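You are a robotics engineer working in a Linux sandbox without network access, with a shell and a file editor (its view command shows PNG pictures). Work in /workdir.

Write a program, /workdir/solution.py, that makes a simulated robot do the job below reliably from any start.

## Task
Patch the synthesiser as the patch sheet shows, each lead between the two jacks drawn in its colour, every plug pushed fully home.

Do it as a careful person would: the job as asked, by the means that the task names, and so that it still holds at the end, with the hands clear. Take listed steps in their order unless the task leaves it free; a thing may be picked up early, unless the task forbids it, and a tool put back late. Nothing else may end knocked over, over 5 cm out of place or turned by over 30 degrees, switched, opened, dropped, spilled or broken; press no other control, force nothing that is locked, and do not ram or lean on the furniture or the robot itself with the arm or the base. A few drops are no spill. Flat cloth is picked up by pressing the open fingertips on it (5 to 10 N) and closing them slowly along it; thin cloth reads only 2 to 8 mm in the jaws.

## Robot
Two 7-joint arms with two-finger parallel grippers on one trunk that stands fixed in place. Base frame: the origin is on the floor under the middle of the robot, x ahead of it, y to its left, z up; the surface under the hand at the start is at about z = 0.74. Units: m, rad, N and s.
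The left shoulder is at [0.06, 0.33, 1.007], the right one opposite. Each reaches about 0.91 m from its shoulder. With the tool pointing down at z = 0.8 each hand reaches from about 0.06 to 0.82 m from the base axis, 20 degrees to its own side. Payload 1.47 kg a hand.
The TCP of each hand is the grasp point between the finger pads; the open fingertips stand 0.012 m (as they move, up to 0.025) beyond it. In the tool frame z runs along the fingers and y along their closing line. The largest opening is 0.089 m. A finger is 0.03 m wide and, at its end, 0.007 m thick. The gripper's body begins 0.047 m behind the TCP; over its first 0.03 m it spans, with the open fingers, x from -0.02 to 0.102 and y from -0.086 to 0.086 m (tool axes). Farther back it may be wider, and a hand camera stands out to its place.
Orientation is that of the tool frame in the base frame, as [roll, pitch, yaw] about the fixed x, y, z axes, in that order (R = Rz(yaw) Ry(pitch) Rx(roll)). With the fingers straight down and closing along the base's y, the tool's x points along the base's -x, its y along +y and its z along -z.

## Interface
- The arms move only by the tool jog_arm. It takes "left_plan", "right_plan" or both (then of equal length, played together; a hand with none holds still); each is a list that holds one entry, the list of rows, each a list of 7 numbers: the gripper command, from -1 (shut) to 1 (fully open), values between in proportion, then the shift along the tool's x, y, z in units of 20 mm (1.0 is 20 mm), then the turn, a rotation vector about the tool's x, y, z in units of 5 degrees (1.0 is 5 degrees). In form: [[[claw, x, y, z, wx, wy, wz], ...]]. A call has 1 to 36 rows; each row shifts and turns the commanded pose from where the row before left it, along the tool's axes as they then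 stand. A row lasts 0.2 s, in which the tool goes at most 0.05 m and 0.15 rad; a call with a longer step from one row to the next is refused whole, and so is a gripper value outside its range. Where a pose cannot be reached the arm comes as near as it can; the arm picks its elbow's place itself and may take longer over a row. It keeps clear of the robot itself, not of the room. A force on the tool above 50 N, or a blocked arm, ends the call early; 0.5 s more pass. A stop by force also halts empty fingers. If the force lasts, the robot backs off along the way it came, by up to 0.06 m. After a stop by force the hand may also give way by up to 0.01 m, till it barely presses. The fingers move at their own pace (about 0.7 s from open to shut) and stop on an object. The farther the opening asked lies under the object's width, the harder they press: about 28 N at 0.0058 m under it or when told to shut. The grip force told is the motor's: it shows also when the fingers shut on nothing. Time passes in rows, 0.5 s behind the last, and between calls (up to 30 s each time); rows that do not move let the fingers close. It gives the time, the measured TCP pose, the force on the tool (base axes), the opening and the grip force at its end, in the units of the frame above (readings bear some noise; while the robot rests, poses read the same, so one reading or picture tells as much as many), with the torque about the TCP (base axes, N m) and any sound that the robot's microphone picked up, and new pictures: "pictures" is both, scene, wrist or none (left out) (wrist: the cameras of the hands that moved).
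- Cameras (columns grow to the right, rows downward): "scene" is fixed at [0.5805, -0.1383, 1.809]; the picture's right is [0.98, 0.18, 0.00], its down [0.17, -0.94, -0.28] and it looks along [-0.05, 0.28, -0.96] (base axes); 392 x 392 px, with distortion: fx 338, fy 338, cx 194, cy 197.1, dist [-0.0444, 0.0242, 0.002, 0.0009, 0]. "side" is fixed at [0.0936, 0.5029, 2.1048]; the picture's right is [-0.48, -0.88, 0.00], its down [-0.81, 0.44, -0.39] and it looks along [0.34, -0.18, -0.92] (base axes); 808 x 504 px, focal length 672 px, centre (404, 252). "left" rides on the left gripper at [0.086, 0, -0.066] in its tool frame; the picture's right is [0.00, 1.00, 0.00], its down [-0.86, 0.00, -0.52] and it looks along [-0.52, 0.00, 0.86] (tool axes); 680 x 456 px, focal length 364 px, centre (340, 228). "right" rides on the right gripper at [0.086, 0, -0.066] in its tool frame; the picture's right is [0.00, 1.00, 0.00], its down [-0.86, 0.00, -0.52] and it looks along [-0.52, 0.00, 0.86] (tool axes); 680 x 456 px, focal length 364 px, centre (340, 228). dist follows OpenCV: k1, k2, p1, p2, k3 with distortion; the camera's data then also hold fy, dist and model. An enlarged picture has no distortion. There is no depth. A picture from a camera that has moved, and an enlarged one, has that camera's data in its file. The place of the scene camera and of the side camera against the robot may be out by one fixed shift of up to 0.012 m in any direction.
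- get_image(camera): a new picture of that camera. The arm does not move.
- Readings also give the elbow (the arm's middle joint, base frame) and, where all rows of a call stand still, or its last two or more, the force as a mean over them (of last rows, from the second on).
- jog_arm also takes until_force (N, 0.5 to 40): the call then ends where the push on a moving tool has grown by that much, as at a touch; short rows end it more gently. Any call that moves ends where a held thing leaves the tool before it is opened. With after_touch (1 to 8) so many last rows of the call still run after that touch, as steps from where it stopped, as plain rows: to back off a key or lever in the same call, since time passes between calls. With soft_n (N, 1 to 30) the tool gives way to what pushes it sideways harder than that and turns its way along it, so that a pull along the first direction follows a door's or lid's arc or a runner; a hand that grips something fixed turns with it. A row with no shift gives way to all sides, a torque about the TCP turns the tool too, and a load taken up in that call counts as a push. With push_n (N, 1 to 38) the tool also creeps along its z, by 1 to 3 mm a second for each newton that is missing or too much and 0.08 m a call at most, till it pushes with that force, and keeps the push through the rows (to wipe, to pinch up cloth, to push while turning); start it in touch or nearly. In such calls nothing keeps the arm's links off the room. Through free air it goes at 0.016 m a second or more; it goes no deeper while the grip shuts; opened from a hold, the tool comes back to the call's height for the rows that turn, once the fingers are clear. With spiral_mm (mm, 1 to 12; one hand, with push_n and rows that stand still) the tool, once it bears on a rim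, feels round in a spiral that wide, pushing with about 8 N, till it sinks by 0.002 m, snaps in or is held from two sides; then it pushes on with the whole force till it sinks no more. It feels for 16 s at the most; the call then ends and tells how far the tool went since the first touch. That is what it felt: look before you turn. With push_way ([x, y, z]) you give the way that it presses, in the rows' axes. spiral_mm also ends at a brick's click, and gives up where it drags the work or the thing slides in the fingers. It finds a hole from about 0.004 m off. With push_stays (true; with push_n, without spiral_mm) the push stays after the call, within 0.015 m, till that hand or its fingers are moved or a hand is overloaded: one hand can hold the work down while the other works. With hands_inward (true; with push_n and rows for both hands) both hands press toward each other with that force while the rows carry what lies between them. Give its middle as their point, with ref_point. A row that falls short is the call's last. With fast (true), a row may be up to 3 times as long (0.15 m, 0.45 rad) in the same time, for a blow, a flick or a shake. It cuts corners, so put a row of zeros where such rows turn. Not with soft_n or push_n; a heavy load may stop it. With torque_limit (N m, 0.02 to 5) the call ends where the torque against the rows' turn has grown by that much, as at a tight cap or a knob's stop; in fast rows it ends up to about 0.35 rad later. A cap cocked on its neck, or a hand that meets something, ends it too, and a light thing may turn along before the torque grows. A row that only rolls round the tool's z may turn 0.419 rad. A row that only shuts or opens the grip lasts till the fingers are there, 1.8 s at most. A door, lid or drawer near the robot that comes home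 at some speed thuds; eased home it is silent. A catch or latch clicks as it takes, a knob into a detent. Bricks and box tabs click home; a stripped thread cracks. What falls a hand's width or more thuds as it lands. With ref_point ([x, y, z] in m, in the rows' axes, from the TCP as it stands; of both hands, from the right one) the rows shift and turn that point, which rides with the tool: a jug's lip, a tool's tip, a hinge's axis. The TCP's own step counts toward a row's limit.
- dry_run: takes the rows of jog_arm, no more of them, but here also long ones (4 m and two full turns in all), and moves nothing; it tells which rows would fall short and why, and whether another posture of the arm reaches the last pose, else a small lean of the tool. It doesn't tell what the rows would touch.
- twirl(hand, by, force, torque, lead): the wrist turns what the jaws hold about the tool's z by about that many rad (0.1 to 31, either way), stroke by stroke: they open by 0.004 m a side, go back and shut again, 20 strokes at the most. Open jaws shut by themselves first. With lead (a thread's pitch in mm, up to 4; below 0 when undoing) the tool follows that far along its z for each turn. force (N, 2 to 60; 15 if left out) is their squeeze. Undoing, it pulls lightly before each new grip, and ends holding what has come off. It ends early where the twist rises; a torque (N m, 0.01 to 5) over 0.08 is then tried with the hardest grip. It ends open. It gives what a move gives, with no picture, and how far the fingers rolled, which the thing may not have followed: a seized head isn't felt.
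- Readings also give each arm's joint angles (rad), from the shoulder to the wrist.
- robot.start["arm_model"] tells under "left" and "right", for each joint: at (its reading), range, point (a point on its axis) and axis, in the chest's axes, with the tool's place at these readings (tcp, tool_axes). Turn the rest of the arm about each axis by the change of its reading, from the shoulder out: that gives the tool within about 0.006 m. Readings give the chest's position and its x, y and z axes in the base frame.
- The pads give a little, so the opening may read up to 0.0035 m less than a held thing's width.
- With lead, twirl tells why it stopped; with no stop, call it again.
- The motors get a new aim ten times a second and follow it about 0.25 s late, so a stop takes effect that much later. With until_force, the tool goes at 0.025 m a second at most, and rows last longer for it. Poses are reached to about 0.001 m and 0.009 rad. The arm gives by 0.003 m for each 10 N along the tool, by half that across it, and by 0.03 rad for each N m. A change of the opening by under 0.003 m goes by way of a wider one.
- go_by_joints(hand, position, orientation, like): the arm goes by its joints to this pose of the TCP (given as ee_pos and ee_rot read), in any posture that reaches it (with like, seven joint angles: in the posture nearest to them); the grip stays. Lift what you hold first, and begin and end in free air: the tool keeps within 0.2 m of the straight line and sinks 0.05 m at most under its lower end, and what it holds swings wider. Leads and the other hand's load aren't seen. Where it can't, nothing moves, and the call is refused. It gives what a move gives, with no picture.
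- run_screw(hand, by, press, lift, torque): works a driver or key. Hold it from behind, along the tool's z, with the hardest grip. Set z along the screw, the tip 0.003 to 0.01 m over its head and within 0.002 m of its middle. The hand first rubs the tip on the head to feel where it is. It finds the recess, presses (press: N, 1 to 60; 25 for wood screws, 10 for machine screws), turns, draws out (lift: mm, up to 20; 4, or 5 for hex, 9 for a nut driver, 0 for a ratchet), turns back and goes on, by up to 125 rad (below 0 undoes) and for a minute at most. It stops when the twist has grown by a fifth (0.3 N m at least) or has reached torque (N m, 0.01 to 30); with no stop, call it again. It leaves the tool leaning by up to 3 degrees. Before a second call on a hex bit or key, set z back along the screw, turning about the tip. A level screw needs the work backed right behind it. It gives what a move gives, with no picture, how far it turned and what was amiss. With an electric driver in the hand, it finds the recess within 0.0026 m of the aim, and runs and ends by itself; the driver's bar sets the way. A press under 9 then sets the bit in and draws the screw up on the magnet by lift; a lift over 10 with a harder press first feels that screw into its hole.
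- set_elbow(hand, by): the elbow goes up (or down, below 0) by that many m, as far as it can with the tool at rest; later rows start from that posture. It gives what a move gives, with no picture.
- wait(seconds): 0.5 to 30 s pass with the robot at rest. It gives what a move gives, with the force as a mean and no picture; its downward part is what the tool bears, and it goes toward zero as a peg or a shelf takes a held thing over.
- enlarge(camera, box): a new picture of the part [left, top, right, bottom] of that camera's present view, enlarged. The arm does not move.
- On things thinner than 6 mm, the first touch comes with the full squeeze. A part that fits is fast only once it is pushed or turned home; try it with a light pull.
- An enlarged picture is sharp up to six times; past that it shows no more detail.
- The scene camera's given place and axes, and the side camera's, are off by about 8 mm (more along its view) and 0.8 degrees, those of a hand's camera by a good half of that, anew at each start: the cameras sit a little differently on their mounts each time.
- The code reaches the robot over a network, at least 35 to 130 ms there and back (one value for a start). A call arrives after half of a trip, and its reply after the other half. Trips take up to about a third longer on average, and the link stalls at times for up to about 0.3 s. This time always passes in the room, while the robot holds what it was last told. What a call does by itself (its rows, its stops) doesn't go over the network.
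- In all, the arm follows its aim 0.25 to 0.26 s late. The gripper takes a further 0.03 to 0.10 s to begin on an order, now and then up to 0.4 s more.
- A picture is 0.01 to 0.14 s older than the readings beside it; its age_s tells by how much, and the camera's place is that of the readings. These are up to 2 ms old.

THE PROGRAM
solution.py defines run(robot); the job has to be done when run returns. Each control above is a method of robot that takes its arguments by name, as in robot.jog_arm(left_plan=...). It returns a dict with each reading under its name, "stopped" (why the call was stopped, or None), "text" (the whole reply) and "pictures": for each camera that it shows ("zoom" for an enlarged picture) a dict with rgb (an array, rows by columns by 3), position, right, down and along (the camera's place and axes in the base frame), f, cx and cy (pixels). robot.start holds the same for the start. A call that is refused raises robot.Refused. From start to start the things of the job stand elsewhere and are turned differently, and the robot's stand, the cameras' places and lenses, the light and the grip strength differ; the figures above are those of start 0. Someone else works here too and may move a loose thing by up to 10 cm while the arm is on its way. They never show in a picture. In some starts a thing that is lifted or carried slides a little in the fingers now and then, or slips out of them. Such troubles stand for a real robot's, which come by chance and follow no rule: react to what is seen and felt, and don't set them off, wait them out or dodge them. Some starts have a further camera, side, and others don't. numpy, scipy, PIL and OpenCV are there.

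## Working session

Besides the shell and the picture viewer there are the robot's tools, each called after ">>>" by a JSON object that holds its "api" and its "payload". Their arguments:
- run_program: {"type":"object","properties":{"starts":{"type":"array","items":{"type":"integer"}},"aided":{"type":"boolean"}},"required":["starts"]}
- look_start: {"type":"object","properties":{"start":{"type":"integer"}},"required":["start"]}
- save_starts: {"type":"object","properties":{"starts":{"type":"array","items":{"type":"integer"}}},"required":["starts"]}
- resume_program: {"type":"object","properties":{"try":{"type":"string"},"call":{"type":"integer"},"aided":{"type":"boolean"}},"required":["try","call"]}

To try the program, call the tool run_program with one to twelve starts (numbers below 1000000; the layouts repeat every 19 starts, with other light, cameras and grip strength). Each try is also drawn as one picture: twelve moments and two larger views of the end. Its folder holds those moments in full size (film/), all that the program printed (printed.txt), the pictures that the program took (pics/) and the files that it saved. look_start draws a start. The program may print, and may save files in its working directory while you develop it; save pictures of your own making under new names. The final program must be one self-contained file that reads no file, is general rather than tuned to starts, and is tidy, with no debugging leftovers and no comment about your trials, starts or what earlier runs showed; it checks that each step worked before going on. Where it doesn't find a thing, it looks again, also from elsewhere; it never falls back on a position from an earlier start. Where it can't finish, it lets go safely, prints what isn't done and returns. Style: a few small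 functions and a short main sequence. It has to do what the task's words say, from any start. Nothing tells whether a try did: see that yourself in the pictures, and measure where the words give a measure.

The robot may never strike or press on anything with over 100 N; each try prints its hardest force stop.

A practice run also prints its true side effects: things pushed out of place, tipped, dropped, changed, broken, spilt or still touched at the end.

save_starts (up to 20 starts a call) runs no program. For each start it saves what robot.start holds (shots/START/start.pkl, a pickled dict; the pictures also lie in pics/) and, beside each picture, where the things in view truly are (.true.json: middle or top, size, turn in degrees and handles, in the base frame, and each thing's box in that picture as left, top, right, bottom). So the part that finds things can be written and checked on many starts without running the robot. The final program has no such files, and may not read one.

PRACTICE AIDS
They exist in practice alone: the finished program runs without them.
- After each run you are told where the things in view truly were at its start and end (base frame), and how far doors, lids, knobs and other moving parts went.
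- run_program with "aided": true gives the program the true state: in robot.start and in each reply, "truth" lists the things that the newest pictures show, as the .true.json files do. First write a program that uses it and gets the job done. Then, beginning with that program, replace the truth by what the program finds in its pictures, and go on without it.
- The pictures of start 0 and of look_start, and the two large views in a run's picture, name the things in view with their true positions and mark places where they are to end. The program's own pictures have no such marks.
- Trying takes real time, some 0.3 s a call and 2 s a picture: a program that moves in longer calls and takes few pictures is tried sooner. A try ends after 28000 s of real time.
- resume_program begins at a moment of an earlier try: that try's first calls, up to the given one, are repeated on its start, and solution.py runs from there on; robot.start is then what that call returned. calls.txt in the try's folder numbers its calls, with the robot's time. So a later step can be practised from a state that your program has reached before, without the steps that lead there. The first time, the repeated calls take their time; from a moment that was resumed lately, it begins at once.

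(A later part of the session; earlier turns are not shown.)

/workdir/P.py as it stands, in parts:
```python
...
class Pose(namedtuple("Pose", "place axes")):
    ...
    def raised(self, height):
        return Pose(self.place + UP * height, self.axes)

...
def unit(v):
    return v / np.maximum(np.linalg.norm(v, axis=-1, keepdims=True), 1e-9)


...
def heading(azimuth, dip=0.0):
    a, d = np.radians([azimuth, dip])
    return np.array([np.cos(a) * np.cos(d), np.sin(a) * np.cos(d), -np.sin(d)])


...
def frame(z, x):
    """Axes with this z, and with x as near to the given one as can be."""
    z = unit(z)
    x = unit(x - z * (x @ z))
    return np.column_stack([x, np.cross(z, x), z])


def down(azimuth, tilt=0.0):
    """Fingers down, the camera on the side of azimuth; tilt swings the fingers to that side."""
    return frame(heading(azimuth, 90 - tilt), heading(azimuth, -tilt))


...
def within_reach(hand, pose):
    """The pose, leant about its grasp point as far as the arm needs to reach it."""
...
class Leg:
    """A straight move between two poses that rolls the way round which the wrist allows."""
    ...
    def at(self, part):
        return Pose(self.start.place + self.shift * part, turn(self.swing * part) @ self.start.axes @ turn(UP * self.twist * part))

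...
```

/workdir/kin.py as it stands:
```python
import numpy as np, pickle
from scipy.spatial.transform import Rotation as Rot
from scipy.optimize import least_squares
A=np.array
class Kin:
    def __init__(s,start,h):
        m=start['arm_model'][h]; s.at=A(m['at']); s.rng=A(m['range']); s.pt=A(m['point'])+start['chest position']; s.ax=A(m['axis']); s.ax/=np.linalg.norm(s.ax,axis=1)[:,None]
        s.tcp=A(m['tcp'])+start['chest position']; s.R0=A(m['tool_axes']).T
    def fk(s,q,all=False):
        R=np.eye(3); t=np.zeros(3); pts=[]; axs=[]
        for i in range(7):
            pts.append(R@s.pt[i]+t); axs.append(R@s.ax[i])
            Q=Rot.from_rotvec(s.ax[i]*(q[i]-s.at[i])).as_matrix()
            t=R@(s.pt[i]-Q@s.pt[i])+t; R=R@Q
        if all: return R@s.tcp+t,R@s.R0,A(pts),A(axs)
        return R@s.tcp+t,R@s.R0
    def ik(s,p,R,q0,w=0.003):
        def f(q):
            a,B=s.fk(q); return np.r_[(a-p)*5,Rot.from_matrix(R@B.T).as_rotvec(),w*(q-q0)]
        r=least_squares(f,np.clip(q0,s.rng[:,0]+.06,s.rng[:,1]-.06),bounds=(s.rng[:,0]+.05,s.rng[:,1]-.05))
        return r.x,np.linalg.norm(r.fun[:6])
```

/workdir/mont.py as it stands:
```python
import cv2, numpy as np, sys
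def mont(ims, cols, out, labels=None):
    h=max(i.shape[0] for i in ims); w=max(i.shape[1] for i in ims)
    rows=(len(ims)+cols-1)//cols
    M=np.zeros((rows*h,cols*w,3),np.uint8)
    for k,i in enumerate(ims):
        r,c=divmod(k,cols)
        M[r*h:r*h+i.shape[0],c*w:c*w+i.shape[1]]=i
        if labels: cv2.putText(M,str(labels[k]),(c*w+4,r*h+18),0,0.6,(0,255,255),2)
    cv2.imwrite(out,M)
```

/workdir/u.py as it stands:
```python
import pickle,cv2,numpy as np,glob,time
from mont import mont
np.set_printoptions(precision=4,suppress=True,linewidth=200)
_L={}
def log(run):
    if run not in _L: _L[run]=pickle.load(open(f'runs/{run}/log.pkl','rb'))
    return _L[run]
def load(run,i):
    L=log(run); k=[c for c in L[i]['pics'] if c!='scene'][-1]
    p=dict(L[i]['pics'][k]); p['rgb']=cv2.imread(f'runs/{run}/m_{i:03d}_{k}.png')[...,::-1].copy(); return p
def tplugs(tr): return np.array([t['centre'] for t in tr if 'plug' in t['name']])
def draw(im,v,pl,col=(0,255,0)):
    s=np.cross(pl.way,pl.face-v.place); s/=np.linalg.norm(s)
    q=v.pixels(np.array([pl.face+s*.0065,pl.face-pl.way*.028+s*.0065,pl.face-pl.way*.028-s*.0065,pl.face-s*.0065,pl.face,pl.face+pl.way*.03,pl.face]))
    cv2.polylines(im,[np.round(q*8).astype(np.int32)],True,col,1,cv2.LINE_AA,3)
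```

>>> {"api": "run_program", "payload": {"starts": [17,15,12,16,0,3], "aided": true}}

```text
start 17: the program ran to its end; ended at 615 s after 230 calls; force stops 0; side effects: patch yellow a is still touched; patch yellow is still touched; picture: runs/027_start17/film.png
truly, at the start (base frame, m): synthesiser cable middle [0.718, -0.15, 0.751]; synthesiser cable plug middle [0.617, -0.133, 0.754], turned -90.0 degrees; synthesiser cable plug middle [0.617, -0.167, 0.754], turned -90.0 degrees; synthesiser cable middle [0.625, 0.496, 0.751]; synthesiser cable plug middle [0.604, 0.397, 0.754], turned -2.0 degrees; synthesiser cable plug middle [0.638, 0.395, 0.754], turned -2.0 degrees; synthesiser cable middle [0.718, -0.288, 0.751]; synthesiser cable plug middle [0.617, -0.271, 0.754], turned -90.0 degrees; synthesiser cable plug middle [0.617, -0.305, 0.754], turned -90.0 degrees; synthesiser cable middle [0.487, 0.501, 0.751]; synthesiser cable plug middle [0.466, 0.402, 0.754], turned -2.0 degrees; synthesiser cable plug middle [0.5, 0.4, 0.754], turned -2.0 degrees; synthesiser cable middle [0.694, 0.494, 0.751]; synthesiser cable plug middle [0.673, 0.394, 0.754], turned -2.0 degrees; synthesiser cable plug middle [0.707, 0.393, 0.754], turned -2.0 degrees; synthesiser cable middle [0.718, -0.219, 0.751]
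truly, at the end (base frame, m): synthesiser cable middle [0.522, 0.249, 0.894]; synthesiser cable plug middle [0.539, 0.22, 0.795], turned 35.0 degrees; synthesiser cable plug middle [0.497, 0.267, 0.795], turned 132.0 degrees; synthesiser cable middle [0.626, 0.496, 0.751]; synthesiser cable plug middle [0.604, 0.396, 0.755], turned -3.0 degrees; synthesiser cable plug middle [0.64, 0.395, 0.755], turned -2.0 degrees; synthesiser cable middle [0.718, -0.289, 0.751]; synthesiser cable plug middle [0.617, -0.272, 0.755], turned -92.0 degrees; synthesiser cable plug middle [0.617, -0.305, 0.755], turned -90.0 degrees; synthesiser cable middle [0.589, -0.136, 1.051]; synthesiser cable plug middle [0.574, -0.136, 1.178], turned 31.0 degrees; synthesiser cable plug middle [0.593, -0.136, 0.888], turned 148.0 degrees; synthesiser cable middle [0.696, 0.493, 0.751]; synthesiser cable plug middle [0.674, 0.393, 0.755], turned -4.0 degrees; synthesiser cable plug middle [0.707, 0.393, 0.755], turned -2.0 degrees; synthesiser cable middle [0.718, -0.219, 0.751]
scenario letgo
Trouble: a move was stopped.
The yellow lead is put aside: fake catch; it was no longer where it had been seen; something stood in the way of the hand.
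leads 1.0 mishaps 9

start 15: the program ran to its end; ended at 718 s after 311 calls; force stops 0; side effects: patch yellow b on the floor; picture: runs/027_start15/film.png
truly, at the start (base frame, m): synthesiser cable middle [0.718, -0.2, 0.751]; synthesiser cable plug middle [0.617, -0.183, 0.754], turned -90.0 degrees; synthesiser cable plug middle [0.617, -0.217, 0.754], turned -90.0 degrees; synthesiser cable middle [0.58, 0.444, 0.751]; synthesiser cable plug middle [0.557, 0.345, 0.754], turned -4.0 degrees; synthesiser cable plug middle [0.591, 0.343, 0.754], turned -4.0 degrees; synthesiser cable middle [0.718, -0.338, 0.751]; synthesiser cable plug middle [0.617, -0.321, 0.754], turned -90.0 degrees; synthesiser cable plug middle [0.617, -0.355, 0.754], turned -90.0 degrees; synthesiser cable middle [0.443, 0.453, 0.751]; synthesiser cable plug middle [0.419, 0.354, 0.754], turned -4.0 degrees; synthesiser cable plug middle [0.453, 0.352, 0.754], turned -4.0 degrees; synthesiser cable middle [0.649, 0.439, 0.751]; synthesiser cable plug middle [0.626, 0.34, 0.754], turned -4.0 degrees; synthesiser cable plug middle [0.659, 0.338, 0.754], turned -4.0 degrees; synthesiser cable middle [0.718, -0.269, 0.751]
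truly, at the end (base frame, m): synthesiser cable middle [0.718, -0.2, 0.751]; synthesiser cable plug middle [0.617, -0.183, 0.754], turned -90.0 degrees; synthesiser cable plug middle [0.617, -0.217, 0.754], turned -90.0 degrees; synthesiser cable middle [0.58, 0.444, 0.751]; synthesiser cable plug middle [0.557, 0.345, 0.754], turned -4.0 degrees; synthesiser cable plug middle [0.589, 0.343, 0.754], turned -4.0 degrees; synthesiser cable middle [0.718, -0.338, 0.751]; synthesiser cable plug middle [0.617, -0.321, 0.754], turned -90.0 degrees; synthesiser cable plug middle [0.617, -0.355, 0.754], turned -90.0 degrees; synthesiser cable middle [0.064, 0.18, 0.11]; synthesiser cable plug middle [0.134, 0.127, 0.053], turned -142.0 degrees; synthesiser cable plug middle [-0.012, 0.191, 0.049], turned 42.0 degrees; synthesiser cable middle [0.534, 0.078, 0.887]; synthesiser cable plug middle [0.474, 0.115, 0.795], turned -59.0 degrees; synthesiser cable plug middle [0.562, 0.025, 0.795], turned -115.0 degrees; synthesiser cable middle [0.718, -0.269, 0.751]
scenario lay_yellow,blue
Trouble: a move was stopped.
The yellow lead is put aside: fake miss; it was not found.
leads 1.0 mishaps 9

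start 12: the program ran to its end; ended at 738 s after 305 calls; force stops 0; side effects: patch purple a on the floor; patch purple b on the floor; picture: runs/027_start12/film.png
truly, at the start (base frame, m): synthesiser cable middle [0.768, -0.201, 0.751]; synthesiser cable plug middle [0.667, -0.184, 0.754], turned -90.0 degrees; synthesiser cable plug middle [0.667, -0.217, 0.754], turned -90.0 degrees; synthesiser cable middle [0.642, 0.446, 0.751]; synthesiser cable plug middle [0.627, 0.346, 0.754], turned 1.0 degrees; synthesiser cable plug middle [0.661, 0.346, 0.754], turned 1.0 degrees; synthesiser cable middle [0.768, -0.339, 0.751]; synthesiser cable plug middle [0.667, -0.322, 0.754], turned -90.0 degrees; synthesiser cable plug middle [0.667, -0.355, 0.754], turned -90.0 degrees; synthesiser cable middle [0.504, 0.444, 0.751]; synthesiser cable plug middle [0.489, 0.343, 0.754], turned 1.0 degrees; synthesiser cable plug middle [0.523, 0.344, 0.754], turned 1.0 degrees; synthesiser cable middle [0.711, 0.447, 0.751]; synthesiser cable plug middle [0.696, 0.347, 0.754], turned 1.0 degrees; synthesiser cable plug middle [0.73, 0.347, 0.754], turned 1.0 degrees; synthesiser cable middle [0.768, -0.27, 0.751]
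truly, at the end (base frame, m): synthesiser cable middle [0.768, -0.201, 0.751]; synthesiser cable plug middle [0.667, -0.184, 0.754], turned -90.0 degrees; synthesiser cable plug middle [0.667, -0.217, 0.754], turned -90.0 degrees; synthesiser cable middle [0.234, 0.199, 0.003]; synthesiser cable plug middle [0.214, 0.131, 0.012], turned 35.0 degrees; synthesiser cable plug middle [0.203, 0.099, 0.006], turned -36.0 degrees; synthesiser cable middle [0.768, -0.339, 0.751]; synthesiser cable plug middle [0.667, -0.322, 0.754], turned -90.0 degrees; synthesiser cable plug middle [0.667, -0.355, 0.754], turned -90.0 degrees; synthesiser cable middle [0.504, 0.444, 0.751]; synthesiser cable plug middle [0.489, 0.343, 0.755], turned 1.0 degrees; synthesiser cable plug middle [0.523, 0.344, 0.755], turned 1.0 degrees; synthesiser cable middle [0.711, 0.447, 0.751]; synthesiser cable plug middle [0.696, 0.347, 0.755], turned 1.0 degrees; synthesiser cable plug middle [0.73, 0.347, 0.755], turned 1.0 degrees; synthesiser cable middle [0.768, -0.27, 0.751]
scenario lay_purple,orange
Trouble: a move was stopped.
The purple lead is put aside: fake miss; it was not found.
leads 1.0 mishaps 9

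start 16: the program ran to its end; ended at 348 s after 155 calls; force stops 0; side effects: none; picture: runs/027_start16/film.png
truly, at the start (base frame, m): synthesiser cable middle [0.818, -0.201, 0.751]; synthesiser cable plug middle [0.717, -0.184, 0.754], turned -90.0 degrees; synthesiser cable plug middle [0.717, -0.217, 0.754], turned -90.0 degrees; synthesiser cable middle [0.704, 0.453, 0.751]; synthesiser cable plug middle [0.69, 0.352, 0.754], turned 2.0 degrees; synthesiser cable plug middle [0.724, 0.353, 0.754], turned 2.0 degrees; synthesiser cable middle [0.818, -0.339, 0.751]; synthesiser cable plug middle [0.717, -0.322, 0.754], turned -90.0 degrees; synthesiser cable plug middle [0.717, -0.355, 0.754], turned -90.0 degrees; synthesiser cable middle [0.566, 0.449, 0.751]; synthesiser cable plug middle [0.552, 0.348, 0.754], turned 2.0 degrees; synthesiser cable plug middle [0.586, 0.349, 0.754], turned 2.0 degrees; synthesiser cable middle [0.773, 0.455, 0.751]; synthesiser cable plug middle [0.759, 0.354, 0.754], turned 2.0 degrees; synthesiser cable plug middle [0.793, 0.355, 0.754], turned 2.0 degrees; synthesiser cable middle [0.818, -0.27, 0.751]
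truly, at the end (base frame, m): synthesiser cable middle [0.818, -0.201, 0.751]; synthesiser cable plug middle [0.717, -0.184, 0.754], turned -90.0 degrees; synthesiser cable plug middle [0.717, -0.217, 0.754], turned -90.0 degrees; synthesiser cable middle [0.704, 0.454, 0.751]; synthesiser cable plug middle [0.689, 0.352, 0.754], turned 1.0 degrees; synthesiser cable plug middle [0.72, 0.354, 0.754], turned -3.0 degrees; synthesiser cable middle [0.818, -0.339, 0.751]; synthesiser cable plug middle [0.717, -0.322, 0.754], turned -90.0 degrees; synthesiser cable plug middle [0.717, -0.355, 0.754], turned -90.0 degrees; synthesiser cable middle [0.566, 0.449, 0.751]; synthesiser cable plug middle [0.552, 0.348, 0.755], turned 2.0 degrees; synthesiser cable plug middle [0.586, 0.349, 0.755], turned 2.0 degrees; synthesiser cable middle [0.648, 0.087, 0.883]; synthesiser cable plug middle [0.584, 0.121, 0.795], turned -60.0 degrees; synthesiser cable plug middle [0.668, 0.027, 0.795], turned -114.0 degrees; synthesiser cable middle [0.818, -0.27, 0.751]
scenario lay_blue
All leads are patched.
leads 1.0 mishaps 3

start 0: the program ran to its end; ended at 411 s after 183 calls; force stops 0; side effects: none; picture: runs/027_start0/film.png
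truly, at the start (base frame, m): synthesiser cable middle [0.718, -0.103, 0.751]; synthesiser cable plug middle [0.617, -0.086, 0.754], turned -90.0 degrees; synthesiser cable plug middle [0.618, -0.12, 0.754], turned -90.0 degrees; synthesiser cable middle [0.6, 0.552, 0.751]; synthesiser cable plug middle [0.584, 0.451, 0.754], turned 0.0 degrees; synthesiser cable plug middle [0.618, 0.451, 0.754], turned 0.0 degrees; synthesiser cable middle [0.719, -0.241, 0.751]; synthesiser cable plug middle [0.618, -0.224, 0.754], turned -90.0 degrees; synthesiser cable plug middle [0.619, -0.258, 0.754], turned -90.0 degrees; synthesiser cable middle [0.462, 0.55, 0.751]; synthesiser cable plug middle [0.446, 0.45, 0.754], turned 0.0 degrees; synthesiser cable plug middle [0.48, 0.45, 0.754], turned 0.0 degrees; synthesiser cable middle [0.669, 0.552, 0.751]; synthesiser cable plug middle [0.653, 0.451, 0.754], turned 0.0 degrees; synthesiser cable plug middle [0.687, 0.452, 0.754], turned 0.0 degrees; synthesiser cable middle [0.719, -0.172, 0.751]
truly, at the end (base frame, m): synthesiser cable middle [0.534, 0.305, 0.825]; synthesiser cable plug middle [0.563, 0.285, 0.795], turned -75.0 degrees; synthesiser cable plug middle [0.528, 0.338, 0.795], turned -74.0 degrees; synthesiser cable middle [0.524, 0.289, 0.889]; synthesiser cable plug middle [0.49, 0.341, 0.795], turned -67.0 degrees; synthesiser cable plug middle [0.522, 0.238, 0.795], turned -133.0 degrees; synthesiser cable middle [0.719, -0.241, 0.751]; synthesiser cable plug middle [0.618, -0.224, 0.754], turned -90.0 degrees; synthesiser cable plug middle [0.619, -0.258, 0.754], turned -90.0 degrees; synthesiser cable middle [0.46, 0.55, 0.751]; synthesiser cable plug middle [0.447, 0.451, 0.754], turned 6.0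 degrees; synthesiser cable plug middle [0.48, 0.449, 0.755], turned 1.0 degrees; synthesiser cable middle [0.669, 0.552, 0.751]; synthesiser cable plug middle [0.653, 0.451, 0.755], turned 0.0 degrees; synthesiser cable plug middle [0.687, 0.452, 0.754], turned 0.0 degrees; synthesiser cable middle [0.719, -0.172, 0.751]
scenario lay_white,purple
Trouble: a move was stopped.
All leads are patched.
leads 2.0 mishaps 3

start 3: the program ran to its end; ended at 343 s after 159 calls; force stops 0; side effects: none; picture: runs/027_start3/film.png
truly, at the start (base frame, m): synthesiser cable middle [0.818, -0.151, 0.751]; synthesiser cable plug middle [0.717, -0.134, 0.754], turned -90.0 degrees; synthesiser cable plug middle [0.717, -0.167, 0.754], turned -90.0 degrees; synthesiser cable middle [0.685, 0.496, 0.751]; synthesiser cable plug middle [0.669, 0.395, 0.754], turned 1.0 degrees; synthesiser cable plug middle [0.703, 0.395, 0.754], turned 1.0 degrees; synthesiser cable middle [0.818, -0.289, 0.751]; synthesiser cable plug middle [0.717, -0.272, 0.754], turned -90.0 degrees; synthesiser cable plug middle [0.717, -0.305, 0.754], turned -90.0 degrees; synthesiser cable middle [0.547, 0.494, 0.751]; synthesiser cable plug middle [0.531, 0.393, 0.754], turned 1.0 degrees; synthesiser cable plug middle [0.565, 0.394, 0.754], turned 1.0 degrees; synthesiser cable middle [0.754, 0.496, 0.751]; synthesiser cable plug middle [0.738, 0.396, 0.754], turned 1.0 degrees; synthesiser cable plug middle [0.772, 0.396, 0.754], turned 1.0 degrees; synthesiser cable middle [0.818, -0.22, 0.751]
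truly, at the end (base frame, m): synthesiser cable middle [0.818, -0.151, 0.751]; synthesiser cable plug middle [0.717, -0.134, 0.754], turned -90.0 degrees; synthesiser cable plug middle [0.717, -0.167, 0.754], turned -90.0 degrees; synthesiser cable middle [0.686, 0.495, 0.751]; synthesiser cable plug middle [0.668, 0.394, 0.754], turned 0.0 degrees; synthesiser cable plug middle [0.693, 0.397, 0.755], turned -10.0 degrees; synthesiser cable middle [0.818, -0.289, 0.751]; synthesiser cable plug middle [0.717, -0.272, 0.754], turned -90.0 degrees; synthesiser cable plug middle [0.717, -0.305, 0.754], turned -90.0 degrees; synthesiser cable middle [0.547, 0.494, 0.751]; synthesiser cable plug middle [0.531, 0.393, 0.754], turned 1.0 degrees; synthesiser cable plug middle [0.565, 0.394, 0.755], turned 1.0 degrees; synthesiser cable middle [0.754, 0.496, 0.751]; synthesiser cable plug middle [0.738, 0.396, 0.755], turned 1.0 degrees; synthesiser cable plug middle [0.773, 0.396, 0.755], turned 1.0 degrees; synthesiser cable middle [0.818, -0.22, 0.751]
scenario lay_orange
Trouble: a hand fell short of its goal.
All leads are patched.
leads 1.0 mishaps 3
```

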